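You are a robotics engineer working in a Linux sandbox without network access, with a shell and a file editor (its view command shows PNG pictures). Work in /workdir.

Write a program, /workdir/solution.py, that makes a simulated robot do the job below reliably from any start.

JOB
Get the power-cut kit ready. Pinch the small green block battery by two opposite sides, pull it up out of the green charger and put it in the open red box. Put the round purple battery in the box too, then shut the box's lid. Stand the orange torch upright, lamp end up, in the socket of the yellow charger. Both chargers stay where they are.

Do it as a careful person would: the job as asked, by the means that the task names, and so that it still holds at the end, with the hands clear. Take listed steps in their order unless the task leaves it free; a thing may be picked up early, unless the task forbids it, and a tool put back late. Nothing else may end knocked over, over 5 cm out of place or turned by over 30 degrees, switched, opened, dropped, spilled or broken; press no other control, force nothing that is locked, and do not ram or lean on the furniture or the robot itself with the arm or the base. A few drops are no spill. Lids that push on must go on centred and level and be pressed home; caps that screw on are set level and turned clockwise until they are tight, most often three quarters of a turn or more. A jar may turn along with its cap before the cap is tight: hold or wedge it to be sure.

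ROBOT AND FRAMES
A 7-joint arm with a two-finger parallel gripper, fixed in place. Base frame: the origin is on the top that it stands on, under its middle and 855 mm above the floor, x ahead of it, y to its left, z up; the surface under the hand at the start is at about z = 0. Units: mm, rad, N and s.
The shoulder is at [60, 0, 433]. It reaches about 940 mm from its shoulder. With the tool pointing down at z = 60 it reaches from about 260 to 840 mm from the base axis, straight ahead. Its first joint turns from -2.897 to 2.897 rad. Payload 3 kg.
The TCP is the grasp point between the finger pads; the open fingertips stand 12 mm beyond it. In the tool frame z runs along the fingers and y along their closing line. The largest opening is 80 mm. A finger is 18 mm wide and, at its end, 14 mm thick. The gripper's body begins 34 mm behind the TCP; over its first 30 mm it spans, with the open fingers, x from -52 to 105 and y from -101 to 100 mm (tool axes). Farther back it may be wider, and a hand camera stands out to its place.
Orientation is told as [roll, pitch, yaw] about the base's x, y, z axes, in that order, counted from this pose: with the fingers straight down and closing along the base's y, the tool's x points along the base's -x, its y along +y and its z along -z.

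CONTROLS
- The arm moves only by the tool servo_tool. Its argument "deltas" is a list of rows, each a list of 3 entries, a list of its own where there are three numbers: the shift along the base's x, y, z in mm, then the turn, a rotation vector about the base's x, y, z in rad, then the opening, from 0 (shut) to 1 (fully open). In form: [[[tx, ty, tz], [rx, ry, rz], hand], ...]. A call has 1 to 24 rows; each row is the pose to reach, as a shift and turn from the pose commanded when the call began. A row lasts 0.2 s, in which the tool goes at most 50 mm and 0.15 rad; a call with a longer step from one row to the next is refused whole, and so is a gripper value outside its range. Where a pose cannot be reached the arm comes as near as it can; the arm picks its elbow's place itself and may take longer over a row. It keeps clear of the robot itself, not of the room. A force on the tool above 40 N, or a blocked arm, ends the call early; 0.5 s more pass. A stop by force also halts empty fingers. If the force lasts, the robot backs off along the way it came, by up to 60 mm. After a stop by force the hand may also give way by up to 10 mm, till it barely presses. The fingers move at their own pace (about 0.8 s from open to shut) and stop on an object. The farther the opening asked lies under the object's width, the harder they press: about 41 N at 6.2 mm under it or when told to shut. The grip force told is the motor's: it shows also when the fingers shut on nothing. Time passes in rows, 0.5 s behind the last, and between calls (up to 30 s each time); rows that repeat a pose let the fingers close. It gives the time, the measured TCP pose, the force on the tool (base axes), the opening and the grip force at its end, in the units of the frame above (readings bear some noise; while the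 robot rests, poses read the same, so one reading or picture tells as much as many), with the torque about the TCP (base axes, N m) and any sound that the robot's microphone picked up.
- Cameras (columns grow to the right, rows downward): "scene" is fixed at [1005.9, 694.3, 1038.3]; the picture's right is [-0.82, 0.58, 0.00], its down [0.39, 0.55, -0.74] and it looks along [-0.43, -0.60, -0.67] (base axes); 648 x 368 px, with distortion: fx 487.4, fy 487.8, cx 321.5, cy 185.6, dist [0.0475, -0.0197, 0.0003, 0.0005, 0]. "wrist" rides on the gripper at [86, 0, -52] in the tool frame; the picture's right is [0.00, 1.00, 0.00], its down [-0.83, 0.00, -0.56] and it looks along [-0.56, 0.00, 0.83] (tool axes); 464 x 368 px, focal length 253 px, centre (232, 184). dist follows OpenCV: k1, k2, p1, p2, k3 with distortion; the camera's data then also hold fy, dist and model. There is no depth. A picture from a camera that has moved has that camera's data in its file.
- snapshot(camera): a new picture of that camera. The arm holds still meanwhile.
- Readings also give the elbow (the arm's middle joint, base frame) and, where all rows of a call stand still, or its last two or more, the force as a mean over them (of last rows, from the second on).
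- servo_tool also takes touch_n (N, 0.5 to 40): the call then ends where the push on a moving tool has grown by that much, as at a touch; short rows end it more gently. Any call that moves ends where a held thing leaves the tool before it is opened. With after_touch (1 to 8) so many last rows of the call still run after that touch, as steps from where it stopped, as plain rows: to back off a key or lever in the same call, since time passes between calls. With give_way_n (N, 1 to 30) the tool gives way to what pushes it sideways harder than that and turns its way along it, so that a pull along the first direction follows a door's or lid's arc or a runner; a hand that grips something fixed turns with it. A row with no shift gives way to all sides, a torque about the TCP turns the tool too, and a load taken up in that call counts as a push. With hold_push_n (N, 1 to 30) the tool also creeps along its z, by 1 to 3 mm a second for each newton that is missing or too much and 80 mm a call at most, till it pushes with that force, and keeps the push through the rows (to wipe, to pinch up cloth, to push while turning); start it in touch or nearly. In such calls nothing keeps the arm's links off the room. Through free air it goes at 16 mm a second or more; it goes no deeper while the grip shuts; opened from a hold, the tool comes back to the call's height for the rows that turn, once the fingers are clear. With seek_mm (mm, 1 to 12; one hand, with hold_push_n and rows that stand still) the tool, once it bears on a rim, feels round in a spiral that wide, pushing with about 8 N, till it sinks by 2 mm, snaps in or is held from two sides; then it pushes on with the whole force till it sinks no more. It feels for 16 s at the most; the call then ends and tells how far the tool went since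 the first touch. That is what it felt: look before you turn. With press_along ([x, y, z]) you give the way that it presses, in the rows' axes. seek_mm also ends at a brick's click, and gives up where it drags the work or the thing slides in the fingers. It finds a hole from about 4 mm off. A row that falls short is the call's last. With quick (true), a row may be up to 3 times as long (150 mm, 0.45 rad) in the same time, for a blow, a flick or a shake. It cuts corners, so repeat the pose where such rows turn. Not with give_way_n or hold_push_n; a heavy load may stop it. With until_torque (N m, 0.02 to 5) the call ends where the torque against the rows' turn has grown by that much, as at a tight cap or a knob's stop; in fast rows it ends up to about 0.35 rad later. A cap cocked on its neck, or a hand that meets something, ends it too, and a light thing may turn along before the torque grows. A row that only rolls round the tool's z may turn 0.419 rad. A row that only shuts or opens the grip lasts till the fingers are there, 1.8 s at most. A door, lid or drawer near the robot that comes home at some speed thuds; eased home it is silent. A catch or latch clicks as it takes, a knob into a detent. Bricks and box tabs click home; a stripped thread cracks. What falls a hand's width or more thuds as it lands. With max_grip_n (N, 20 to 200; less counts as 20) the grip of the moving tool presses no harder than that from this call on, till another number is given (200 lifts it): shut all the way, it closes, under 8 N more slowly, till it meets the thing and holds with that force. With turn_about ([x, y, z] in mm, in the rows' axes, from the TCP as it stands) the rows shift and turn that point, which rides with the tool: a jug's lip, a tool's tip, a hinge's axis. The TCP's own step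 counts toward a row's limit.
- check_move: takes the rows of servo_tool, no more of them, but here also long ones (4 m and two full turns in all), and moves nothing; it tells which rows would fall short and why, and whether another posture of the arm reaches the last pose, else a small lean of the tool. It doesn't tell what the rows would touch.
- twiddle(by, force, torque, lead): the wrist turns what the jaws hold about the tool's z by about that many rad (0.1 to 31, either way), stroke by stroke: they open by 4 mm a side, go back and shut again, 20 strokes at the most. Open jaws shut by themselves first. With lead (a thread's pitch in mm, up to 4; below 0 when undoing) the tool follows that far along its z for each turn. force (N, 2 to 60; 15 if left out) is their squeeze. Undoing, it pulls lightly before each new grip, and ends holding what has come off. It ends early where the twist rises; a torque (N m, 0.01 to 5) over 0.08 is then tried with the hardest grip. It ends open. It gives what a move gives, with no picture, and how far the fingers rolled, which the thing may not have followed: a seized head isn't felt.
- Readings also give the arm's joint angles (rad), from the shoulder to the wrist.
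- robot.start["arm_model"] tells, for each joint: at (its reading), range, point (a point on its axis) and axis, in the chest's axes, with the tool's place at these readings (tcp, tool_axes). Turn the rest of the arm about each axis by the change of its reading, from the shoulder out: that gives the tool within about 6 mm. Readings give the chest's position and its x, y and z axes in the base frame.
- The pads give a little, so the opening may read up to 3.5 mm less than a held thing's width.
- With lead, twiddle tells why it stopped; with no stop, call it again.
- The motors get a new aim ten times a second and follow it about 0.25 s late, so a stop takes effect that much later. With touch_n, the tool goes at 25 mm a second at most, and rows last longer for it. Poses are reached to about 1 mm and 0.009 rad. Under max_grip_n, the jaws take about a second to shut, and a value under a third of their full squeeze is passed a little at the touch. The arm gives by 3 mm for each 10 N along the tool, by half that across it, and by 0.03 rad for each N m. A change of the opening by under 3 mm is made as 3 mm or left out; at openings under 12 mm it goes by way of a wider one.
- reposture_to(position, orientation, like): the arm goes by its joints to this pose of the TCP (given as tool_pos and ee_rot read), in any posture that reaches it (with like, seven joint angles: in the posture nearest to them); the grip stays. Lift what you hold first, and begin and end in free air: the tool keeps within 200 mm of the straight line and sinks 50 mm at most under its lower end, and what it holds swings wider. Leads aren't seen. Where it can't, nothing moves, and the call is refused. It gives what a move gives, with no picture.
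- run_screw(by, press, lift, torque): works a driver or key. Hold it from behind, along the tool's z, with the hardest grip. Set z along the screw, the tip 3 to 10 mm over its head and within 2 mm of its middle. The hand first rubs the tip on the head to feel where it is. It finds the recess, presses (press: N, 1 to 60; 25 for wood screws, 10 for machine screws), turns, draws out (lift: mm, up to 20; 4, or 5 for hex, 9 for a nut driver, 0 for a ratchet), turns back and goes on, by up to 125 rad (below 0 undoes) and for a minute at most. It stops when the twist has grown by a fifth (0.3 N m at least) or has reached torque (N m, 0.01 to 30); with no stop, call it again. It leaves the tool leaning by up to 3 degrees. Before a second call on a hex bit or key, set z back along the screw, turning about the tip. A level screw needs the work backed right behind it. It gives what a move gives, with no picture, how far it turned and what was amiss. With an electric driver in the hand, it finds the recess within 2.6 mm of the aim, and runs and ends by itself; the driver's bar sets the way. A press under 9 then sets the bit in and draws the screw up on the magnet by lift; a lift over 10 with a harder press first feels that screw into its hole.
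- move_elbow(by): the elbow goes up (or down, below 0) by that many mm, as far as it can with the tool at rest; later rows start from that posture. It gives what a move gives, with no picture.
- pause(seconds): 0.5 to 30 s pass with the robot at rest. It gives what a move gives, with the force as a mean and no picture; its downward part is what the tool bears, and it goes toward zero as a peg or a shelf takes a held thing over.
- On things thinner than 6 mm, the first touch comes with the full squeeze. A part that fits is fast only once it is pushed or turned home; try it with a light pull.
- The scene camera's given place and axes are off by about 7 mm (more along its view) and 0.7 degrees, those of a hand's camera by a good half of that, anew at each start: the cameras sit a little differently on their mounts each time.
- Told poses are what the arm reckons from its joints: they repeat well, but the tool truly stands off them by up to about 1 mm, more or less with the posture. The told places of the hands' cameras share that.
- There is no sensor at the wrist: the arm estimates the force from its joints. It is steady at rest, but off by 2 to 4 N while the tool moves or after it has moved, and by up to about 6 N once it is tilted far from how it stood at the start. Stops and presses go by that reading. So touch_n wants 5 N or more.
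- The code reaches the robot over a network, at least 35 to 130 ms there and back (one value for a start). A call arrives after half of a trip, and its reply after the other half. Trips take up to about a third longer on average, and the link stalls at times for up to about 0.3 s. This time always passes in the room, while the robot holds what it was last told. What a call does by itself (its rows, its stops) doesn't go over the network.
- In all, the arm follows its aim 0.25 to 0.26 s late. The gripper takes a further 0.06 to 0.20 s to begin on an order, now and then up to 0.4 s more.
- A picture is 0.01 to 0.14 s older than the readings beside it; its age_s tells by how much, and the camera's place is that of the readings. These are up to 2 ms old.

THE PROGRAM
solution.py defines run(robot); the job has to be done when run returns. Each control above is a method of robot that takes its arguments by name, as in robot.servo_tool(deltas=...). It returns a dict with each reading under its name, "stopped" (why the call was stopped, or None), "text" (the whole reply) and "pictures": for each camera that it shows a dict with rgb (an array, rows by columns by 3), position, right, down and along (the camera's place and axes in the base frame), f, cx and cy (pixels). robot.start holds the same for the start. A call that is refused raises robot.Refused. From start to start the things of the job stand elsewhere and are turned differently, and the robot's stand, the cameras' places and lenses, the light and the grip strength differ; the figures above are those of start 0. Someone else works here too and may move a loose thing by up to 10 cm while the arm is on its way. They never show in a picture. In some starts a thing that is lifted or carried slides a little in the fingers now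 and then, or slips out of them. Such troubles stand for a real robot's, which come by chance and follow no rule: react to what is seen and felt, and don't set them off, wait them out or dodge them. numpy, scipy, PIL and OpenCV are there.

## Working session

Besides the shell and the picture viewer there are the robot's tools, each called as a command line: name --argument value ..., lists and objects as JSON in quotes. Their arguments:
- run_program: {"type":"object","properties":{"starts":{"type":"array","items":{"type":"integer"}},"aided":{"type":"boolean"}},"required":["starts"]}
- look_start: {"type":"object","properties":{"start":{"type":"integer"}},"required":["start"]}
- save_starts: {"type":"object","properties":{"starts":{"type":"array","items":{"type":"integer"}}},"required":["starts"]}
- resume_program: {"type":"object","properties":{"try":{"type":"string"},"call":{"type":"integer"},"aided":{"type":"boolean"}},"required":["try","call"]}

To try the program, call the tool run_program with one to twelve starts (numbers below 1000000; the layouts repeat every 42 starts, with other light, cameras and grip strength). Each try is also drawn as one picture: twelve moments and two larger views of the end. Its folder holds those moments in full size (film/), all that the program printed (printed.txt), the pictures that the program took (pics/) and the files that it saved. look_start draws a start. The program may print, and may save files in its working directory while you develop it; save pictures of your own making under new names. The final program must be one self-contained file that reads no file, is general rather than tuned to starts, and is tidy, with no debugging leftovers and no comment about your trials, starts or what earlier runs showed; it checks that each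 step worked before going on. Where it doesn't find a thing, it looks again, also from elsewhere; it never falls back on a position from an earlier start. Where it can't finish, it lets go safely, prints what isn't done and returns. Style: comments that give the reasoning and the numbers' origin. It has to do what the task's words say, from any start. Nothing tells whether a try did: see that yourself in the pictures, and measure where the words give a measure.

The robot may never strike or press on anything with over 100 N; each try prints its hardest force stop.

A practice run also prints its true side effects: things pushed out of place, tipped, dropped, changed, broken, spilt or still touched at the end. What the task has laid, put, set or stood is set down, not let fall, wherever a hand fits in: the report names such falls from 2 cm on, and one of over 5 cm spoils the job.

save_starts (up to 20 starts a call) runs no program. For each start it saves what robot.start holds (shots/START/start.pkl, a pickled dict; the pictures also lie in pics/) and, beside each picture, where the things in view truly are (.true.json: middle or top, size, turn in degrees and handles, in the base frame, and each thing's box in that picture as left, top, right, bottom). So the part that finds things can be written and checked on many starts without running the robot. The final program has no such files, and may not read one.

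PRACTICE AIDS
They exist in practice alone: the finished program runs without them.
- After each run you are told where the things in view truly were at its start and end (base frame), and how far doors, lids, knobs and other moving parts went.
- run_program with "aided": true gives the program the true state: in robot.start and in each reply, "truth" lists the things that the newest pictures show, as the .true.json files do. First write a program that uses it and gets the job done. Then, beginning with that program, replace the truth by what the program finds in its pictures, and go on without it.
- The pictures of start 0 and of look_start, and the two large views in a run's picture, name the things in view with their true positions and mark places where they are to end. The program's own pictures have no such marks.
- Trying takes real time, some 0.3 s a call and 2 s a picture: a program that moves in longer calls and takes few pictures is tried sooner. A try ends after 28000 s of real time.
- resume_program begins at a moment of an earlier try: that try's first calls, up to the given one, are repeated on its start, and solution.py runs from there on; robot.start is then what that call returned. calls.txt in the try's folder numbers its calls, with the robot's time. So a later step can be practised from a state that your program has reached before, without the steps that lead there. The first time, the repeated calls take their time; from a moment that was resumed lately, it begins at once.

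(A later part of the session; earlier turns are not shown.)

```bash
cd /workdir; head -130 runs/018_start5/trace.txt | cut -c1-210
```

```text
   [0] scene: box(26.4,-41.5,-0) d31; yellow(37.5,-54.3,1) d31; green(628,-268,359) d31 loaded; torch(34.0,-42.1,0) d31; cell(29.7,-42.2,3) d31
   [0] wrist: box(-2.1,1.0,0) d12; yellow(-0.3,1.1,1) d13
   [1] t5 [ 618 -157  216] [0.   0.6  0.53] q[ 0.1  0.7 -0.3  1.7 -0.2  1.3 -0.6] w80.1 F[-1. -1. -0.]  
   [2] scene: box(26.2,-41.3,-0) d31; yellow(38.2,-54.0,2) d31; green(27.9,-48.2,-0) d31; torch(34.0,-42.1,0) d31; cell(29.7,-43.3,-1) d31
   [3] wrist: green(-3.1,0.2,0) d11
        cal [-0.   0.  -0.5] [-0.01  0.01 -0.  ] [('g', True)] green(-2.9,0.9,0) d10; yellow(38.2,-54.0,2) d31
   [4] t9 [611 -70 254] [-0.01  0.48  0.14] q[ 0.1  0.5 -0.2  1.8 -0.   1.3 -0.2] w80.1 F[-2. -4. -0.]  
   [5] t13 [513  11 178] [ 0.01 -0.1  -1.76] q[ 0.7  0.3 -0.6  2.5  0.2  0.4  1.7] w80.1 F[ 2. -3.  1.]  
   [6] t15 [533 -97 198] [-0.   -0.1  -1.76] q[ 0.5  0.3 -0.6  2.4  0.2  0.4  1.5] w80.1 F[ 1. -0. -1.]  
   [7] scene: box(26.3,-41.3,-0) d31; yellow(37.9,-54.8,1) d31; green(28.2,-48.4,-1) d31; torch(34.1,-42.0,0) d31; cell(29.6,-43.4,-2) d31
   [8] wrist: green(0.1,0.7,1) d11
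        cal [-0.   0.5 -1.8] [-0.26  0.05  0.05] [('g', False)] green(0.8,-1.3,1) d10; yellow(37.9,-54.8,1) d31
   [9] t18 [534 -97 248] [ 0.   -0.1  -1.76] q[ 0.6  0.2 -0.7  2.5  0.   0.6  1.6] w80.1 F[-0.  1.  1.]  
   [10] t20 [ 744 -169  198] [-0.   -0.1  -1.46] q[ 0.1  0.8 -0.4  1.6  0.3  0.8  1.1] w80.1 F[-0.  1.  2.]  
   [11] scene: box(26.3,-41.3,-0) d31; yellow(38.0,-54.9,1) d31; green(28.0,-47.6,-0) d31; torch(34.0,-42.1,0) d31; cell(29.7,-42.6,1) d31
   [12] wrist: yellow(1.5,-0.1,0) d11; green(-2.0,-0.2,-0) d11
        cal [ 0.   0.4 -1.4] [-0.18  0.08  0.06] [('g', True), ('y', True)] green(-1.6,-0.1,-0) d10; yellow(1.2,0.6,1) d10
   [13] t25 [ 787 -130  219] [0.   0.25 0.31] q[-0.1  1.  -0.1  0.9 -0.   1.4 -0.5] w80.1 F[ 2. -1.  0.]  
   [14] scene: box(26.3,-41.3,-0) d31; yellow(37.7,-54.6,2) d31; green(28.1,-47.9,-1) d31; torch(34.2,-42.3,0) d31; cell(29.6,-42.7,1) d31
   [15] wrist: yellow(-0.3,2.3,0) d11; torch(55.6,44.6,36) d12 lying; cell(-2.4,3.2,-0) d11
        cal [ 0.   0.2 -1.4] [ 0.01 -0.09 -0.04] [('y', True)] green(28.1,-47.9,-1) d31; yellow(-1.2,0.9,1) d10
   [16] t30 [ 789 -202  164] [0.   0.25 1.5 ] q[-0.2  1.   0.   1.2 -0.3  0.9 -1.5] w80.1 F[1. 1. 2.]  
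   [17] scene: box(26.3,-41.4,-0) d31; yellow(37.7,-54.4,1) d31; green(28.0,-48.2,-0) d31; torch(34.0,-42.0,0) d31; cell(29.9,-42.3,4) d32
   [18] wrist: yellow(-1.4,1.7,0) d11; green(-4.6,0.1,2) d16; cell(-2.7,-7.0,-3) d13
        cal [ 0.   0.7 -4.5] [-0.15 -0.02 -0.02] [('y', True)] green(-4.6,0.1,2) d16; yellow(-0.5,2.3,1) d10
   [19] t32 [ 789 -201  254] [0.   0.25 1.5 ] q[-0.2  0.8  0.   1.3 -0.3  1.  -1.6] w80.1 F[ 1. -1. -2.]  
   [20] t35 [ 526 -163  159] [-0.01  0.6   1.57] q[ 0.1  0.4 -0.4  2.4 -1.1  0.5 -0.8] w80.1 F[ 1. -2. -1.]  
   [21] scene: box(26.3,-41.3,-0) d31; yellow(37.8,-54.8,1) d31; green(27.9,-47.5,0) d31; torch(34.0,-42.0,0) d31; cell(30.2,-41.5,11) d31
   [22] wrist: green(-1.3,1.7,0) d11
        cal [-0.   0.1  0.6] [ 0.09  0.04 -0.  ] [('g', True)] green(-3.3,-0.8,0) d10; yellow(37.8,-54.8,1) d31
   [23] t39 [ 823 -158  304] [0.01 0.9  2.1 ] q[ 0.1  0.7 -0.3  1.5 -1.1  0.6 -1.4] w80.1 F[-2. -0. -1.]  
   [24] t41 [ 824 -158  215] [0.  0.9 2.1] q[ 0.1  0.9 -0.3  1.5 -1.1  0.5 -1.2] w80.1 F[-2.  1. -0.]  
   [25] scene: box(26.2,-41.3,-0) d31; yellow(37.9,-54.6,2) d31; green(27.9,-48.0,-0) d31; torch(33.9,-42.0,0) d31; cell(29.6,-42.6,1) d31
   [26] wrist: yellow(-2.8,-1.0,0) d11
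        cal [-0.   0.1  0.7] [ 0.01  0.01 -0.  ] [('y', True)] green(27.9,-48.0,-0) d31; yellow(-2.9,-1.0,0) d10
   [27] t45 [610  56 334] [0.   0.59 1.57] q[ 0.3  0.2 -0.1  2.1 -0.6  1.1 -1. ] w80.1 F[ 1. -0.  0.]  
   [28] scene: box(26.3,-41.4,-0) d31; yellow(37.7,-54.3,2) d31; torch(33.9,-42.1,0) d31; cell(29.6,-42.7,0) d31; green(28.3,-47.4,0) d31
        BELIES yellow [ 878. -274.    0.]
   [29] wrist: box(-2.8,-1.2,0) d12; yellow(-1.1,-0.0,2) d12; cell(-3.0,-0.7,0) d12; green(-2.3,-0.7,0) d12
   [30] t49 [822   2 262] [0.  0.9 2.1] q[ 0.3  0.8 -0.2  1.5 -1.1  0.8 -1.2] w80.1 F[-0.  0. -1.]  
   [31] scene: box(26.4,-41.3,-0) d31; yellow(42.3,-15.3,120) d33; torch(34.2,-42.0,0) d31; cell(29.6,-43.6,-3) d31; green(29.3,-47.1,2) d31
        BELIES green [ 629. -267.    0.]
   [32] wrist: yellow(-2.1,-1.7,1) d12; torch(-2.7,-1.2,0) d11; cell(-3.3,-1.8,-0) d11; green(-4.0,-2.5,1) d13
   [33] t52 [822   2 263] [0.  0.9 2.1] q[ 0.3  0.8 -0.2  1.5 -1.1  0.8 -1.2] w44.0 F[-0.  0. -1.]  
   [34] t54 [768 -90 272] [-0.    0.86  2.06] q[ 0.2  0.6 -0.3  1.8 -1.1  0.7 -1.2] w44.0 F[ 2.  1. -1.]  
   [35] t56 [ 622 -190  162] [-0.    0.3   1.58] q[-0.2  0.6 -0.1  2.1 -0.6  0.5 -1.4] w44.0 F[-1. -1. -1.]  
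   [36] t57 [ 596 -211   90] [-0.    0.3   1.59] q[-0.2  0.7 -0.2  2.1 -0.6  0.3 -1.3] w44.0 F[1. 0. 1.]  
   [37] scene: box(26.3,-41.4,-0) d31; yellow(37.6,-54.6,1) d31; torch(33.8,-41.6,0) d31; cell(29.9,-42.2,4) d32; green(32.0,-47.8,5) d31
   [38] wrist: green(-3.2,3.6,0) d11
   [39] t59 [ 597 -205   90] [0.   0.3  1.57] q[-0.2  0.7 -0.2  2.1 -0.6  0.3 -1.3] w44.0 F[ 1. -2.  1.]  
   [40] t62 [ 597 -216   51] [0.   0.3  1.57] q[-0.2  0.8 -0.2  2.  -0.6  0.3 -1.3] w44.0 F[-1. -2.  1.]  
   [41] t64 [ 597 -216   52] [0.   0.3  1.57] q[-0.2  0.8 -0.2  2.  -0.6  0.3 -1.3] w26.0 F[-0. -2.  1.]  
   [42] t66 [ 597 -216  102] [0.   0.3  1.57] q[-0.2  0.7 -0.1  2.1 -0.6  0.3 -1.4] w26.0 F[-1. -0. -1.]  
      TRUE block now [ 597. -221.   88.] tilt 0 (was [ 600. -220.   38.])
   [43] scene: box(26.2,-41.3,-0) d31; yellow(37.7,-54.4,2) d31; torch(34.0,-42.1,0) d31; cell(29.8,-42.7,2) d31
   [44] wrist: 
the block battery in the box: the arm finds no free way
   [45] t73 [ 518 -230  101] [0.   0.3  1.57] q[-0.2  0.6 -0.3  2.3 -0.7  0.2 -1.3] w26.0 F[ 1.  0. -1.] d; the commanded pose is now the measured one {'the wrist leant on something, up to 12 N': ''}
the block battery in the box: stopped in row 8: the arm was blocked; the commanded pose is now the measured one
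the block battery in the box: the arm finds no free way
   [46] t79 [ 467 -241   77] [0.   0.3  1.57] q[-0.1  0.6 -0.4  2.4 -0.8  0.  -1.2] w26.0 F[ 2. -2.  0.]  
      TRUE block now [ 468. -246.   63.] tilt 0 (was [ 597. -221.   88.])
   [47] scene: box(26.2,-41.3,-0) d31; yellow(37.7,-54.5,1) d31; torch(33.9,-41.9,0) d31; cell(29.7,-42.7,0) d31
   [48] wrist: 
   [49] t81 [ 469 -243   77] [-0.    0.3   1.57] q[-0.1  0.7 -0.4  2.4 -0.8  0.  -1.2] w26.0 F[ 1. -1.  1.]  
   [50] t84 [ 469 -242   38] [-0.    0.3   1.57] q[-0.1  0.8 -0.5  2.3 -0.8 -0.1 -1.1] w26.0 F[1. 1. 2.]  the row's line, as far along as the tool got 
   [51] t85 [ 469 -241   38] [-0.    0.3   1.57] q[-0.1  0.8 -0.5  2.3 -0.8 -0.1 -1.1] w36.0 F[ 1.  1. -0.]  
   [52] t87 [ 465 -238   93] [0.   0.3  1.58] q[-0.1  0.6 -0.4  2.4 -0.8  0.1 -1.2] w36.0 F[0. 1. 1.] d; the commanded pose is now the measured one {'the wrist leant on something, up to 49 N': ''}
the block battery in the box: stopped in row 7: the arm was blocked; the commanded pose is now the measured one
   [53] t90 [ 462 -230   80] [0.01 0.3  1.6 ] q[-0.1  0.6 -0.4  2.4 -0.9  0.  -1.2] w36.0 F[-1.  1.  1.] ); the commanded pose is now the measured one {'the wrist leant on something, up to 40 N': '', 'hardest p
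the block battery in the box: stopped in row 2: the arm was blocked (hand on something outside); the commanded pose is now the measured one
   [54] t94 [574  34 334] [0.   0.6  2.62] q[ 0.4 -0.1 -0.4  2.5 -1.1  0.4 -1.6] w36.0 F[ 1. -1. -1.]  {'hardest press of base, trunk or arm so far': '39 N'}
   [55] scene: box(26.2,-41.3,-0) d31; yellow(37.6,-54.5,1) d31; torch(34.3,-42.2,0) d31; cell(29.8,-42.9,1) d31; block(25.6,-48.9,76) d34
   [56] wrist: box(-1.9,-1.9,0) d12; cell(-2.1,-1.0,1) d12; block(-0.9,0.8,148) d12
   [57] t99 [ 856 -215  174] [0.   0.59 2.1 ] q[-0.1  1.1 -0.2  1.2 -0.5  0.6 -1.9] w36.0 F[-1.  0. -1.]  {'hardest press of base, trunk or arm so far': '39 N'}
   [58] scene: box(26.2,-41.3,-0) d31; yellow(37.7,-54.7,1) d31; torch(34.1,-42.2,0) d31; cell(29.8,-42.9,2) d31; block(25.4,-48.1,74) d35
   [59] wrist: yellow(-2.7,-0.8,0) d11
   [60] t103 [818 -63 264] [-0.01  0.9   2.61] q[ 0.5  0.9 -0.8  1.7 -1.  -0.1 -1.4] w36.0 F[ 2. -1. -0.]  {'hardest press of base, trunk or arm so far': '39 N'}
   [61] scene: box(26.3,-41.4,-0) d31; yellow(37.5,-54.3,2) d31; torch(34.1,-42.0,0) d31; cell(29.6,-42.8,0) d31; block(25.0,-47.3,73) d35
   [62] wrist: yellow(-1.5,-1.6,0) d11; torch(-1.5,-1.9,0) d11; cell(-2.1,-2.4,1) d15
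   [63] t106 [714  21 226] [0.   0.59 2.63] q[ 0.4  0.6 -0.5  2.1 -0.9  0.1 -1.7] w36.0 F[ 0. -2. -2.]  {'hardest press of base, trunk or arm so far': '39 N'}
   [64] scene: box(26.1,-41.2,-0) d31; yellow(40.2,-54.2,5) d31; torch(33.8,-41.5,0) d31; cell(29.7,-44.3,-5) d31; block(25.7,-45.6,80) d33
   [65] wrist: yellow(0.5,-1.9,1) d12; cell(-1.8,-1.5,1) d11
   [66] t110 [696 -54 260] [0.   0.59 2.62] q[ 0.3  0.4 -0.4  2.2 -0.9  0.1 -1.8] w36.0 F[ 1. -1. -2.]  {'hardest press of base, trunk or arm so far': '39 N'}
   [67] t113 [ 548 -204  185] [-0.    0.6   1.57] q[ 0.4  0.5 -0.7  2.3 -0.7  0.4 -1.1] w36.0 F[1. 0. 1.]  {'hardest press of base, trunk or arm so far': '39 N'}
   [68] t114 [ 569 -245  173] [0.   0.59 1.58] q[ 0.3  0.6 -0.7  2.2 -0.7  0.3 -1.2] w36.0 F[-1.  1. -0.]  {'the wrist leant on something, up to 17 N': '', 'hardest press of base, trunk or arm so far': '39 N'}
   [69] scene: box(26.4,-41.5,-0) d31; yellow(37.5,-54.4,1) d31; torch(33.8,-42.0,0) d31; cell(29.8,-42.2,4) d31; block(25.0,-46.4,74) d35
   [70] wrist: block(-1.4,-1.2,-8) d12
   [71] t118 [ 569 -245  173] [0.   0.59 1.58] q[ 0.3  0.6 -0.7  2.2 -0.7  0.3 -1.2] w44.0 F[-1.  1.  0.]  {'the wrist leant on something, up to 18 N': '', 'hardest press of base, trunk or arm so far': '39 N'}
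   [72] t118 [ 567 -240  168] [-0.    0.57  1.58] q[ 0.3  0.6 -0.7  2.2 -0.7  0.3 -1.2] w44.0 F[ 1. -0.  1.] ); the commanded pose is now the measured one {'the wrist leant on something, up to 36 N': '', 'harde
the block battery in the box: stopped in row 3: the arm was blocked (hand on something outside); the commanded pose is now the measured one
   [73] t122 [574  34 335] [0.   0.6  2.62] q[ 0.7 -0.1 -0.7  2.5 -1.2  0.4 -1.5] w44.0 F[ 2. -2. -1.]  {'the wrist leant on something, up to 5 N': '', 'hardest press of base, trunk or arm so far': '39 N'}
   [74] scene: box(26.3,-41.4,-0) d31; yellow(37.6,-54.5,1) d31; torch(34.0,-42.1,0) d31; cell(29.8,-42.7,2) d32; block(25.3,-47.2,76) d34
   [75] wrist: box(-1.7,-2.1,0) d12; cell(-1.9,-1.2,0) d12; block(-0.1,1.4,146) d12
   [76] t128 [ 856 -216  174] [-0.    0.59  2.1 ] q[-0.   1.1 -0.3  1.2 -0.3  0.5 -1.9] w44.0 F[ 1. -0. -2.]  {'hardest press of base, trunk or arm so far': '39 N'}
   [77] scene: box(26.3,-41.3,-0) d31; yellow(38.1,-54.3,2) d31; torch(34.1,-42.1,0) d31; cell(29.5,-42.8,0) d31; block(25.4,-48.2,74) d35
   [78] wrist: yellow(-2.7,-0.7,-0) d11
   [79] t131 [817 -63 264] [0.   0.91 2.62] q[ 0.6  0.9 -0.9  1.8 -0.7 -0.1 -1.7] w44.0 F[-1. -0. -1.]  {'hardest press of base, trunk or arm so far': '39 N'}
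   [80] scene: box(26.3,-41.4,-0) d31; yellow(37.7,-54.5,1) d31; torch(34.2,-42.4,0) d31; cell(29.7,-42.9,1) d31; block(25.2,-47.7,74) d35
   [81] wrist: yellow(-1.1,-1.7,2) d11; torch(-1.9,-1.6,0) d11; cell(-2.7,-2.2,-0) d15
   [82] t134 [714  20 226] [-0.01  0.6   2.62] q[ 0.5  0.6 -0.6  2.1 -0.7  0.1 -1.8] w44.0 F[ 3. -0. -2.]  {'hardest press of base, trunk or arm so far': '39 N'}
   [83] scene: box(26.1,-41.2,-0) d31; yellow(39.6,-54.6,4) d31; torch(33.9,-41.8,0) d31; cell(29.9,-42.4,4) d31; block(25.0,-43.1,81) d33
   [84] wrist: yellow(0.4,-1.6,1) d12; cell(-1.9,-1.4,-0) d11
   [85] t138 [695 -54 260] [-0.01  0.6   2.62] q[ 0.4  0.5 -0.5  2.2 -0.8  0.  -1.9] w44.0 F[-2.  0. -0.]  {'hardest press of base, trunk or arm so far': '39 N'}
   [86] t141 [ 549 -201  185] [0.01 0.59 1.58] q[ 0.6  0.6 -0.9  2.4 -0.5  0.3 -1.3] w44.0 F[1. 1. 1.]  {'hardest press of base, trunk or arm so far': '39 N'}
   [87] t142 [ 567 -246  175] [-0.    0.6   1.57] q[ 0.4  0.7 -0.8  2.3 -0.4  0.3 -1.4] w44.0 F[-0. -0. -0.]  {'hardest press of base, trunk or arm so far': '39 N'}
   [88] scene: box(26.4,-41.4,-0) d31; yellow(37.6,-54.6,1) d31; torch(34.0,-42.3,0) d31; cell(29.6,-43.8,-4) d31; block(25.4,-47.7,76) d33
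   [89] wrist: block(-1.6,-1.2,-4) d12
   [90] t146 [ 468 -230   76] [0.  0.3 1.5] q[ 0.   0.7 -0.5  2.4 -0.4  0.  -1.5] w44.0 F[ 1. -0.  0.]  {'hardest press of base, trunk or arm so far': '39 N'}
   [91] scene: box(26.3,-41.4,-0) d31; yellow(37.7,-54.5,1) d31; torch(34.0,-42.2,0) d31; cell(29.6,-43.6,-3) d31
   [92] wrist: 
   [93] t147 [ 469 -230   75] [0.  0.3 1.5] q[ 0.   0.7 -0.5  2.4 -0.4  0.  -1.5] w44.0 F[1. 1. 0.]  {'hardest press of base, trunk or arm so far': '39 N'}
   [94] t151 [ 467 -246   25] [0.  0.3 1.5] q[-0.   0.8 -0.4  2.3 -0.4 -0.1 -1.5] w44.0 F[ 2. -1.  3.]  {'hardest press of base, trunk or arm so far': '39 N'}
   [95] t152 [ 467 -246   25] [0.  0.3 1.5] q[-0.   0.8 -0.4  2.3 -0.4 -0.1 -1.5] w26.4 F[ 2. -1.  3.]  {'hardest press of base, trunk or arm so far': '39 N'}
   [96] t154 [ 468 -246   58] [0.  0.3 1.5] q[-0.   0.7 -0.5  2.4 -0.4 -0.  -1.5] w26.4 F[ 1. -2. -3.]  {'hardest press of base, trunk or arm so far': '39 N'}
   [97] scene: box(26.3,-41.3,-0) d31; yellow(37.7,-54.7,1) d31; torch(34.1,-42.1,0) d31; cell(29.6,-43.4,-2) d31
   [98] wrist: 
the block battery in the box: the arm finds no free way
   [99] t160 [ 468 -242   64] [0.   0.3  1.57] q[-0.   0.7 -0.5  2.4 -0.4 -0.  -1.5] w26.2 F[-1. -2.  0.]  {'hardest press of base, trunk or arm so far': '39 N'}
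      TRUE block now [ 468. -241.   63.] tilt 0 (was [ 468. -245.   58.])
   [100] scene: box(26.3,-41.3,-0) d31; yellow(37.4,-54.3,2) d31; torch(34.0,-42.1,0) d31; cell(29.7,-43.6,-2) d31
   [101] wrist: 
   [102] t162 [ 468 -242   64] [0.   0.3  1.57] q[-0.   0.7 -0.5  2.4 -0.4 -0.  -1.5] w26.2 F[-1. -2.  0.]  {'hardest press of base, trunk or arm so far': '39 N'}
   [103] t165 [ 469 -243   25] [-0.    0.29  1.57] q[-0.1  0.8 -0.4  2.3 -0.4 -0.1 -1.5] w26.2 F[-0. -1.  1.]  the row's line, as far along as the tool got {'hardest press of base, trunk or arm so far': '39 N'}
   [104] t166 [ 469 -243   25] [-0.    0.29  1.57] q[-0.1  0.8 -0.4  2.3 -0.4 -0.1 -1.5] w36.2 F[ 0. -1.  1.]  {'hardest press of base, trunk or arm so far': '39 N'}
   [105] t168 [ 468 -243   93] [-0.    0.29  1.57] q[-0.   0.6 -0.5  2.5 -0.5  0.  -1.5] w36.2 F[-2. -2. -1.]  {'hardest press of base, trunk or arm so far': '39 N'}
   [106] scene: box(26.3,-41.3,-0) d31; yellow(37.6,-54.3,2) d31; torch(33.9,-42.4,0) d31; cell(29.7,-43.7,-2) d31; block(26.4,-51.0,139) d34
   [107] wrist: block(-3.0,5.4,2) d13
   [108] t173 [574  35 334] [0.   0.6  2.62] q[ 1.1 -0.1 -1.   2.5 -1.2  0.4 -1.5] w36.2 F[ 0. -1. -0.]  {'hardest press of base, trunk or arm so far': '39 N'}
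   [109] scene: box(26.3,-41.3,-0) d31; yellow(37.9,-54.6,1) d31; torch(34.1,-42.0,0) d31; cell(29.8,-42.9,1) d31; block(26.0,-50.1,12) d35
```

View /workdir/runs/018_start5/film.png

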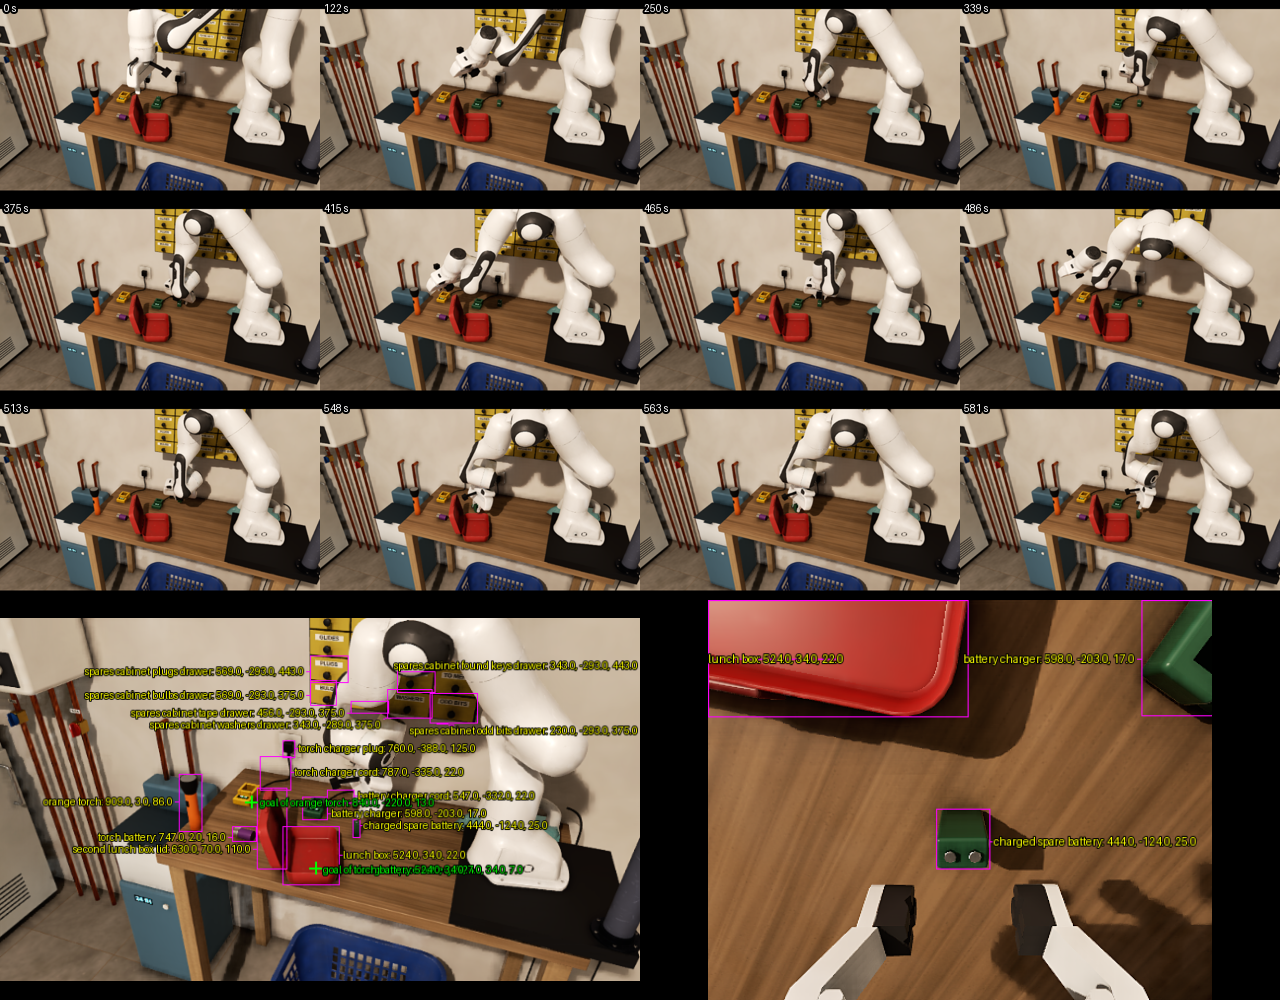

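```bash
cd /workdir; head -32 runs/017_start37/trace.txt | cut -c1-200; for d in runs/01[2-8]_*; do echo -n "$d "; head -2 $d/trace.txt | sed 's/ *\[0\] //; s/) d/)d/g' | tr '\n' '|' | cut -c1-230; echo; done | sed 's/runs\///; s/start//; s/scene: //'
```

```text
   [0] scene: box(5.3,8.9,-0) d31; yellow(2.8,10.6,1) d30; green(551,-209,-1) d31 loaded; torch(4.5,10.8,0) d31; cell(3.9,11.5,-3) d31
   [0] wrist: box(0.2,-3.0,-1) d12; yellow(9.7,-12.3,1) d13; torch(1.9,-8.0,0) d17; cell(3.8,-7.0,-1) d12
        cal [ 0.   0.  -0.1] [-0.05 -0.01  0.  ] [('y', False)] green(551,-209,-1) d31 loaded; yellow(12.0,-13.2,2) d10
   [1] t5 [500 -78 198] [ 0.   -0.1  -0.39] q[ 0.1  0.2 -0.2  2.6  0.1  0.2  0.2] w80.0 F[-2.  1.  1.]  
   [2] scene: box(3.8,9.5,-0) d31; yellow(2.6,10.4,-1) d30; green(3.4,15.7,-8) d31; torch(4.5,10.7,0) d31; cell(4.1,11.5,-4) d31
   [3] wrist: green(1.6,-2.2,2) d11; torch(1.6,-0.6,0) d11; cell(4.7,1.2,4) d17
        cal [ 0.   0.2 -0.9] [-0.09 -0.04 -0.04] [('g', True)] green(1.1,-3.9,1) d8; yellow(13.9,-15.0,2) d8
   [4] t9 [ 445 -141  198] [-0.01 -0.1  -1.32] q[ 0.3  0.1 -0.6  2.7 -0.1  0.3  1.1] w80.0 F[-1. -0.  1.]  
   [5] scene: box(3.7,9.7,-0) d31; yellow(2.5,10.4,-1) d30; green(-1.2,11.4,-9) d31; torch(4.3,10.9,0) d31; cell(4.0,11.4,-3) d31
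   [6] wrist: green(1.9,-2.1,-1) d9; torch(3.0,1.1,0) d22
        cal [0.  0.9 0.8] [-0.33  0.01 -0.  ] [('g', True)] green(3.1,-4.4,0) d4; yellow(17.5,-15.0,1) d4
   [7] t12 [515 -24 220] [-0.01 -0.1  -1.31] q[ 0.4  0.1 -0.5  2.6 -0.1  0.4  1.4] w80.0 F[0. 0. 1.]  
   [8] t14 [ 729 -179  237] [ 0.    0.25 -1.91] q[-0.   0.7 -0.4  1.6  0.6  0.9  1.2] w80.0 F[-1. -2.  2.]  
   [9] t16 [ 803 -190  231] [ 0.    0.25 -1.91] q[-0.1  1.  -0.3  1.1  0.6  1.1  1.4] w80.0 F[-1. -1.  1.]  
   [10] scene: box(4.3,9.8,-0) d31; yellow(2.6,10.5,-1) d30; cell(3.8,11.6,-3) d31
   [11] wrist: yellow(-1.4,-4.7,0) d5; green(-9.0,-5.3,-2) d5; cell(-3.4,-2.1,-0) d5
        cal [-0.  -0.2  2.2] [ 0.04 -0.01 -0.01] [('g', True), ('y', True)] green(-4.9,-2.1,-2) d10; yellow(-0.3,-1.8,-0) d10
   [12] t19 [ 797 -104  268] [ 0.    0.25 -1.54] q[-0.   0.9 -0.3  1.2  0.5  1.2  1.1] w80.0 F[-1. -2. -1.]  
   [13] t23 [739 -34 144] [-0.    0.26  0.3 ] q[ 0.   0.9 -0.1  1.4 -0.   1.1 -0.3] w80.0 F[ 1. -1.  1.]  
   [14] t25 [ 758 -143  165] [-0.    0.25  0.3 ] q[-0.1  1.  -0.1  1.2 -0.   1.2 -0.5] w80.0 F[-0. -0. -0.]  
   [15] scene: box(20.5,-19.7,1) d30; yellow(17.2,-14.7,-0) d19; cell(19.0,-13.9,-5) d22
   [16] wrist: yellow(0.2,-0.7,-0) d11; cell(-1.9,1.3,-0) d11
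        cal [-0.4 -0.3  2.9] [ 0.12 -0.04  0.03] [('y', True)] green(-4.2,-1.3,-1) d2; yellow(-0.5,-1.2,0) d2
   [17] t29 [ 786 -163  170] [0.   0.6  1.57] q[ 0.   1.  -0.2  1.4 -0.6  0.9 -1.3] w80.0 F[1. 2. 0.]  
   [18] scene: box(21.6,-13.6,0) d31; yellow(18.5,-9.3,-1) d14
   [19] wrist: yellow(-1.7,-1.1,-0) d3
        cal [-0.   0.   2.7] [ 0.04  0.01 -0.  ] [('y', True)] green(-4.3,-2.4,-1) d2; yellow(-2.3,-0.7,-0) d2
   [20] t32 [ 632 -165  216] [0.   0.6  1.58] q[ 0.1  0.5 -0.3  2.1 -0.8  0.7 -1.1] w80.0 F[ 1.  2. -1.]  
   [21] scene: box(25.7,-15.5,-0) d15; yellow(18.5,-9.4,-1) d14; green(11.1,-10.3,0) d15; torch(21.8,-10.8,0) d27; cell(21.5,-9.6,-4) d15
   [22] wrist: yellow(0.5,0.2,0) d3; green(-2.9,0.6,-1) d3; cell(-1.2,2.0,-0) d3
        cal [0.  0.  1.6] [ 0.09  0.02 -0.  ] [('g', True), ('y', True)] green(-3.2,-0.3,-0) d10; yellow(1.2,-0.2,1) d10
   [23] t38 [555 109 323] [0.   0.59 1.05] q[ 0.4  0.3 -0.1  2.  -0.4  1.4 -0.5] w80.0 F[ 0.  1. -1.]  
012_1 box(-7.6,-17.7,-1)d31; yellow(-5.5,-20.4,2)d31; green(542,-189,2)d31 loaded; torch(-7.1,-14.0,0)d31; cell(-4.8,-14.9,4)d31|wrist: box(1.7,1.4,-0)d12; yellow(-0.0,2.6,-0)d12; green(550,-168,-2)d12 loaded; torch(4.0,2.3,0)d12

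012_10 box(32.3,3.6,-0)d30; yellow(24.7,4.9,-0)d30; green(530,-212,356)d30 loaded; torch(25.8,5.5,0)d30; cell(27.9,4.9,0)d30|wrist: box(-2.6,-5.4,0)d14; yellow(-0.9,-7.7,2)d13; torch(-20.3,15.4,131)d13 lying; cell(-18.0,9.6,123)d1

012_11 box(-15.7,-16.1,-1)d31; yellow(-13.0,-21.7,7)d31; green(-16.7,-18.6,1)d31; torch(-18.0,-16.2,0)d31; cell(-16.8,-18.2,-1)d31|wrist: box(-1.5,-2.8,0)d12; yellow(1.0,-9.1,-0)d12; green(-3.8,-7.1,-0)d12; torch(3.5,-5.3,0)d12; c

012_13 box(-6.5,-11.2,1)d30; yellow(-9.7,-12.2,1)d30; green(-1.5,-25.5,98)d38; torch(-9.1,-9.9,0)d30; cell(-11.1,-9.5,-0)d30|wrist: box(4.4,-0.9,-0)d12; yellow(10.0,-4.9,1)d12; green(6.4,-3.6,0)d12; torch(11.4,-1.5,0)d13; cell(7.4

012_3 box(1.0,-11.2,0)d31; yellow(7.1,-9.5,4)d31; green(4.0,-11.3,-1)d31; torch(2.6,-7.5,0)d31; cell(1.7,-9.9,5)d31|wrist: yellow(6.2,-1.3,0)d12; green(4.7,0.1,-1)d16; torch(6.8,-1.3,0)d12; cell(5.8,-1.5,1)d12|

012_4 box(5.5,-2.4,-0)d30; yellow(13.0,-11.5,-0)d31; green(6.4,-5.7,0)d30; torch(8.9,-6.7,0)d30; cell(11.5,-8.8,-7)d30|wrist: yellow(-0.5,0.2,1)d12; green(-3.8,0.7,-1)d20; torch(-1.3,1.6,0)d12; cell(-0.4,3.0,0)d12|

012_6 box(21.4,1.5,1)d31; yellow(23.4,5.6,2)d31; green(623,-166,1)d31 loaded; torch(20.7,5.6,0)d31; cell(23.0,3.3,-4)d31|wrist: box(-1.5,-4.8,0)d25; yellow(5.0,-6.5,1)d12; green(612,-178,2)d12 loaded; torch(4.0,-3.9,0)d12; cell(1

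012_9 box(23.3,3.2,1)d32; yellow(32.6,4.2,-1)d32; green(34.5,6.6,13)d32; torch(28.0,5.2,0)d32; cell(27.3,6.1,2)d35|wrist: yellow(8.2,-1.2,-0)d12; green(4.2,-0.2,-1)d17; torch(5.2,0.5,0)d12; cell(5.3,0.2,0)d12|

013_1 box(-7.6,-17.7,-1)d31; yellow(-5.4,-20.6,1)d31; green(542,-189,0)d31 loaded; torch(-7.1,-14.0,0)d31; cell(-5.2,-15.2,3)d31|wrist: box(1.7,1.4,-0)d12; yellow(-0.0,2.4,-0)d12; green(551,-167,-2)d12 loaded; torch(4.0,2.3,0)d12

013_12 box(-7.1,-12.6,-1)d31; yellow(-6.8,-20.6,-1)d31; torch(-3.7,-20.2,0)d31; cell(-7.7,-18.0,-5)d33|wrist: box(-1.1,2.2,1)d12; yellow(6.6,1.0,1)d13; green(605,-170,-5)d12 loaded; torch(4.9,3.3,0)d13; cell(5.2,1.8,3)d12|

013_14 box(-5.2,-3.7,-0)d30; yellow(0.5,-9.6,1)d30; green(548,-228,359)d30 loaded; torch(-0.0,-4.4,0)d30; cell(1.3,-5.2,0)d30|wrist: box(-0.6,0.9,0)d12; yellow(-0.4,0.6,0)d13; green(549,-219,360)d12 loaded|

013_16 box(12.4,6.1,1)d30; yellow(11.1,9.5,3)d31; green(614,-209,357)d31 loaded; torch(8.8,6.4,0)d30; cell(11.0,9.6,1)d30|wrist: yellow(8.8,-5.3,2)d23; cell(4.9,-4.2,-1)d13|

013_17 box(17.8,-10.1,1)d31; yellow(23.9,-10.9,0)d31; green(573,-231,2)d31 loaded; torch(21.5,-7.7,0)d31; cell(21.1,-10.3,1)d31|wrist: box(1.1,3.9,0)d12; yellow(-3.4,8.9,1)d13; green(553,-211,1)d12 loaded; torch(-0.2,3.9,0)d13; ce

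013_3 box(1.0,-11.2,0)d31; yellow(7.0,-9.9,4)d31; green(4.5,-10.9,1)d31; torch(2.6,-7.5,0)d31; cell(0.6,-8.2,-1)d31|wrist: yellow(6.3,-1.5,0)d12; green(5.1,0.0,-0)d16; torch(6.8,-1.3,0)d12; cell(5.9,-1.5,1)d12|

014_15 box(15.5,-6.1,1)d30; yellow(23.1,-11.5,1)d30; green(618,-226,360)d30 loaded; torch(18.4,-3.1,0)d30; cell(19.4,-5.9,-0)d30|wrist: box(-1.9,3.5,1)d12; yellow(-9.1,6.8,-1)d13; torch(-15.3,2.1,0)d13; cell(-6.9,6.1,4)d13|

014_26 box(-10.4,6.0,-0)d30; yellow(-16.4,8.7,-0)d31; green(-14.1,7.5,0)d30; torch(-15.3,8.2,0)d30|wrist: yellow(-4.2,7.2,0)d12; green(-1.8,7.5,-1)d20; torch(-4.6,4.8,0)d12; cell(-1.9,5.5,1)d12|

014_29 box(2.3,12.7,0)d30; yellow(-6.8,2.8,-1)d30; green(545,-160,358)d30 loaded; torch(-5.3,6.5,0)d30; cell(-2.9,6.2,-1)d30|wrist: box(7.0,-2.0,-1)d12; yellow(15.8,-10.9,1)d13; torch(11.8,-8.3,0)d25|

014_32 box(-7.4,-9.5,-0)d31; yellow(-195.6,-660.5,85)d35; green(-6.5,-26.7,11)d31; torch(-5.0,-12.3,0)d31; cell(-8.9,-11.4,-1)d31|wrist: box(-1.1,-4.4,1)d20; yellow(1.2,-2.5,1)d12; green(-0.2,-3.8,0)d12; torch(-1.5,-2.0,0)d12; cel

014_35 box(12.3,11.4,0)d30; yellow(12.4,14.4,1)d30; green(12.8,12.9,-0)d30; torch(10.3,12.3,0)d30; cell(11.0,13.5,-1)d30|wrist: box(10.0,2.4,-1)d28; yellow(9.0,-1.2,0)d12; green(9.5,0.2,1)d12; cell(8.3,-1.5,-2)d12|

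014_8 box(3.1,-6.6,1)d31; yellow(3.5,-5.7,-2)d31; green(557,-223,335)d33 loaded; torch(4.0,-5.1,0)d30; cell(-13.4,2.3,60)d31|wrist: box(-1.7,2.5,0)d12; yellow(-1.4,3.5,1)d13; green(549,-218,360)d12 loaded; torch(-0.4,4.3,0)d12|

015_18 box(-2.6,-8.1,1)d30; yellow(0.1,-1.7,2)d30; green(550,-222,-0)d30 loaded; torch(-3.1,-3.3,0)d30; cell(-2.0,-3.0,-0)d30|wrist: box(5.9,-5.5,-0)d12; yellow(8.2,-7.3,2)d13; green(556,-225,0)d12 loaded; torch(6.3,-6.3,0)d13|

015_19 box(-11.2,-2.9,-1)d31; yellow(-14.2,-0.2,1)d31; green(540,-220,3)d31 loaded; torch(-13.6,-1.3,0)d31; cell(-12.4,1.3,-1)d31|wrist: box(-5.0,-6.8,0)d22; yellow(-2.7,-9.9,0)d13; green(545,-229,-0)d12 loaded; torch(-1.7,-8.4,0)

015_20 box(-1.0,-4.6,-1)d30; yellow(-2.6,-4.4,-1)d30; green(545,-173,357)d30 loaded; torch(-1.7,-3.5,0)d30; cell(-2.4,-4.0,1)d30|wrist: box(2.5,-4.8,1)d12; yellow(11.0,-8.5,-0)d13; torch(13.5,-5.6,0)d13; cell(5.9,-4.8,1)d12|

015_21 box(-22.7,-5.3,-0)d31; yellow(-15.9,-11.2,-0)d30; green(529,-229,359)d31 loaded; torch(-11.6,-2.9,0)d30; cell(-12.0,-6.1,-0)d30|wrist: box(1.8,0.6,2)d29; torch(0.3,2.6,0)d22; cell(-1.1,4.7,-4)d13|

015_22 box(2.3,4.1,-1)d30; yellow(-2.4,1.3,-0)d30; green(566,-212,44)d30 loaded; torch(-0.3,3.3,0)d30; cell(1.6,3.7,-1)d30|wrist: box(-1.2,-10.4,-0)d25; yellow(2.4,-15.5,-1)d13; torch(2.2,-11.5,0)d20; cell(2.7,-9.6,10)d13|

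015_23 box(0.4,8.0,-0)d31; yellow(0.3,4.2,-1)d31; green(0.2,7.9,0)d31; torch(2.3,6.2,0)d31; cell(1.2,7.3,1)d31|wrist: box(6.0,2.2,0)d11; yellow(4.2,6.4,-1)d12; green(4.9,3.9,-1)d12; torch(3.1,3.1,0)d12|

015_24 box(-3.8,6.4,0)d31; yellow(-3.7,10.5,3)d31; green(597,-160,3)d34 loaded; torch(-5.9,10.3,0)d31; cell(-6.1,10.5,-7)d31|wrist: box(-2.2,-3.0,1)d12; yellow(12.9,-5.6,-0)d18; green(605,-177,2)d12 loaded; torch(15.7,-2.7,0)d13; 

015_25 box(19.3,-6.5,1)d31; yellow(17.9,2.3,0)d31; green(573,-221,1)d31 loaded; torch(16.2,2.7,0)d31; cell(18.5,-0.8,-2)d31|wrist: box(-3.8,2.2,-1)d12; torch(-0.4,2.4,0)d13; cell(-0.8,3.4,4)d12|

016_10 box(32.3,3.6,-0)d30; yellow(24.7,4.7,-0)d30; green(531,-212,358)d30 loaded; torch(25.8,5.5,0)d30; cell(28.1,4.8,-1)d30|wrist: box(-2.6,-5.4,0)d14; yellow(3.9,-7.7,8)d13|

016_18 box(-2.6,-8.1,1)d30; yellow(0.1,-1.7,2)d30; green(550,-222,-0)d30 loaded; torch(-3.1,-3.3,0)d30; cell(-2.0,-3.0,-0)d30|wrist: box(5.9,-5.5,-0)d12; yellow(8.2,-7.3,2)d13; green(556,-225,0)d12 loaded; torch(6.3,-6.3,0)d13|

016_21 box(-22.7,-5.3,-0)d31; yellow(-15.9,-11.2,-0)d30; green(529,-229,359)d31 loaded; torch(-11.6,-2.9,0)d30; cell(-12.0,-6.1,-0)d30|wrist: box(1.8,0.6,2)d29; torch(0.3,2.6,0)d22; cell(-1.1,4.7,-4)d13|

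016_35 box(12.3,11.4,0)d30; yellow(12.4,14.4,1)d30; green(12.8,12.9,-0)d30; torch(10.3,12.3,0)d30; cell(11.0,13.5,-1)d30|wrist: box(10.0,2.4,-1)d28; yellow(9.0,-1.2,0)d12; green(9.5,0.2,1)d12; cell(8.3,-1.5,-2)d12|

017_27 box(-2.1,5.3,1)d30; yellow(3.8,7.6,0)d30; green(501,-163,-2)d30 loaded; torch(3.3,10.6,0)d30; cell(3.1,8.3,-1)d30|wrist: box(-0.1,-3.3,-0)d28; yellow(0.1,0.4,-0)d13; green(502,-172,1)d22 loaded; torch(0.1,-1.3,0)d22; cell(1

017_28 box(-3.0,11.3,1)d31; yellow(-4.5,13.9,0)d30; green(597,-206,358)d31 loaded; torch(-4.3,13.1,0)d30; cell(-1.2,13.5,-1)d30|wrist: box(-1.1,-3.2,0)d12; yellow(0.8,-2.0,3)d13; torch(-3.7,-1.4,0)d12|

017_30 box(-20.9,5.7,-1)d31; yellow(-24.3,-1.2,-1)d31; green(526,-217,0)d31 loaded; torch(-14.9,5.3,0)d31; cell(-22.3,2.0,-2)d31|wrist: box(-1.8,1.5,0)d17; yellow(-6.8,1.1,0)d13; torch(-2.3,-0.5,0)d12|

017_31 box(19.6,6.9,0)d31; torch(19.4,9.1,0)d31; cell(21.6,11.6,3)d32|wrist: box(0.8,-5.0,0)d28; yellow(1.7,-4.3,1)d12; torch(2.2,-4.8,0)d12; cell(3.4,-4.3,16)d12|

017_33 box(-10.1,-5.3,0)d31; yellow(-9.6,1.3,-3)d31; torch(-8.7,-0.8,0)d31; cell(-11.6,-0.5,-7)d31|wrist: yellow(2.3,-1.1,-0)d12; torch(1.1,-1.2,0)d12; cell(1.9,-0.4,0)d12|

017_34 box(-0.1,-9.4,-0)d30; yellow(2.4,-6.4,0)d30; green(552,-228,359)d30 loaded; torch(1.3,-1.4,0)d30; cell(2.2,-5.2,-3)d30|wrist: box(0.8,3.1,-0)d12; yellow(2.9,-0.9,2)d13; green(549,-218,360)d12 loaded; torch(2.9,1.1,0)d13; ce

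017_36 box(-1.3,2.9,-1)d30; yellow(5.8,5.2,0)d30; green(6.4,4.1,5)d30; torch(2.6,6.8,0)d30; cell(6.8,3.7,-0)d30|wrist: box(-1.4,0.3,0)d13; yellow(1.9,-3.6,-3)d13; torch(0.1,-2.1,0)d12; cell(-0.9,-1.3,1)d12|

017_37 box(5.3,8.9,-0)d31; yellow(2.8,10.6,1)d30; green(551,-209,-1)d31 loaded; torch(4.5,10.8,0)d31; cell(3.9,11.5,-3)d31|wrist: box(0.2,-3.0,-1)d12; yellow(9.7,-12.3,1)d13; torch(1.9,-8.0,0)d17; cell(3.8,-7.0,-1)d12|

017_38 box(-17.3,-11.7,-2)d32; yellow(-18.4,-12.1,-0)d31; green(537,-232,14)d32 loaded; torch(-14.7,-9.2,0)d31; cell(-14.9,-6.6,-13)d32|wrist: box(-3.7,3.0,1)d13; yellow(-5.1,8.9,1)d12|

017_39 box(-7.9,14.8,0)d30; yellow(-5.9,20.0,-0)d30; green(544,-201,359)d30 loaded; torch(-5.4,18.2,0)d30; cell(-6.5,17.1,-2)d30|wrist: box(-2.4,-4.5,-1)d18; yellow(0.3,-12.7,1)d13; torch(-2.4,-10.3,0)d24; cell(-2.7,-7.8,-0)d12|

017_40 box(-9.4,3.5,0)d31; yellow(-12.3,2.9,4)d31; green(540,-215,1)d31 loaded; torch(-7.6,3.3,0)d30; cell(-8.1,5.3,-3)d31|wrist: box(-0.3,0.6,-1)d26; torch(4.8,-1.9,0)d13; cell(7.8,-2.3,12)d15|

017_41 box(17.7,21.6,1)d31; yellow(19.1,30.0,5)d32; green(567,-139,360)d32 loaded; torch(14.6,24.0,0)d31; cell(14.1,29.4,-4)d32|wrist: box(3.5,0.0,1)d12; yellow(12.2,-1.7,1)d13; green(557,-173,0)d12 loaded; torch(4.9,2.4,0)d12; ce

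018_0 box(8.8,2.4,-0)d31; yellow(9.2,5.1,1)d31; green(10.8,6.1,-0)d31; torch(9.4,3.8,0)d31; cell(10.7,3.1,-5)d31|wrist: box(-1.9,-0.9,-1)d22; green(-2.2,-2.5,1)d12; torch(-2.4,-2.7,0)d12; cell(-17.7,-10.6,178)d12|

018_10 box(32.3,3.6,-0)d30; yellow(24.7,4.7,-0)d30; green(531,-212,358)d30 loaded; torch(25.8,5.5,0)d30; cell(28.1,4.8,-1)d30|wrist: box(-2.6,-5.4,0)d13; yellow(3.9,-7.7,8)d13|

018_21 box(-22.7,-5.3,-0)d31; yellow(-15.9,-11.2,-0)d30; green(529,-229,359)d31 loaded; torch(-11.6,-2.9,0)d30; cell(-12.0,-6.1,-0)d30|wrist: box(1.8,0.6,2)d28; torch(0.3,2.6,0)d22; cell(-1.1,4.7,-4)d13|

018_28 box(-3.0,11.3,1)d31; yellow(-4.5,13.9,0)d30; green(597,-206,358)d31 loaded; torch(-4.3,13.1,0)d30; cell(-1.2,13.5,-1)d30|wrist: box(-1.1,-3.2,0)d12; yellow(0.8,-2.0,3)d13; torch(-3.7,-1.4,0)d12|

018_37 box(5.3,8.9,-0)d31; yellow(2.8,10.6,1)d30; green(551,-209,-1)d31 loaded; torch(4.5,10.8,0)d31; cell(3.9,11.5,-3)d31|wrist: box(0.2,-3.0,-1)d12; yellow(9.7,-12.3,1)d13; torch(1.9,-8.0,0)d17; cell(3.8,-7.0,-1)d12|

018_40 box(-9.4,3.5,0)d31; yellow(-12.3,2.9,4)d30; green(540,-215,1)d31 loaded; torch(-7.6,3.3,0)d30; cell(-8.1,5.3,-3)d31|wrist: box(-0.3,0.6,-1)d26; torch(4.8,-1.9,0)d13; cell(7.8,-2.3,12)d15|

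018_5 box(26.4,-41.5,-0)d31; yellow(37.5,-54.3,1)d31; green(628,-268,359)d31 loaded; torch(34.0,-42.1,0)d31; cell(29.7,-42.2,3)d31|wrist: box(-2.1,1.0,0)d12; yellow(-0.3,1.1,1)d13|

018_7 box(-17.2,-18.8,1)d32; yellow(-21.6,-17.0,17)d32; green(-17.6,-16.9,1)d32; torch(-15.2,-15.1,0)d32; cell(-18.2,-14.7,3)d35|wrist: yellow(-2.6,-4.7,-1)d12; torch(-3.2,-4.0,0)d12|
```

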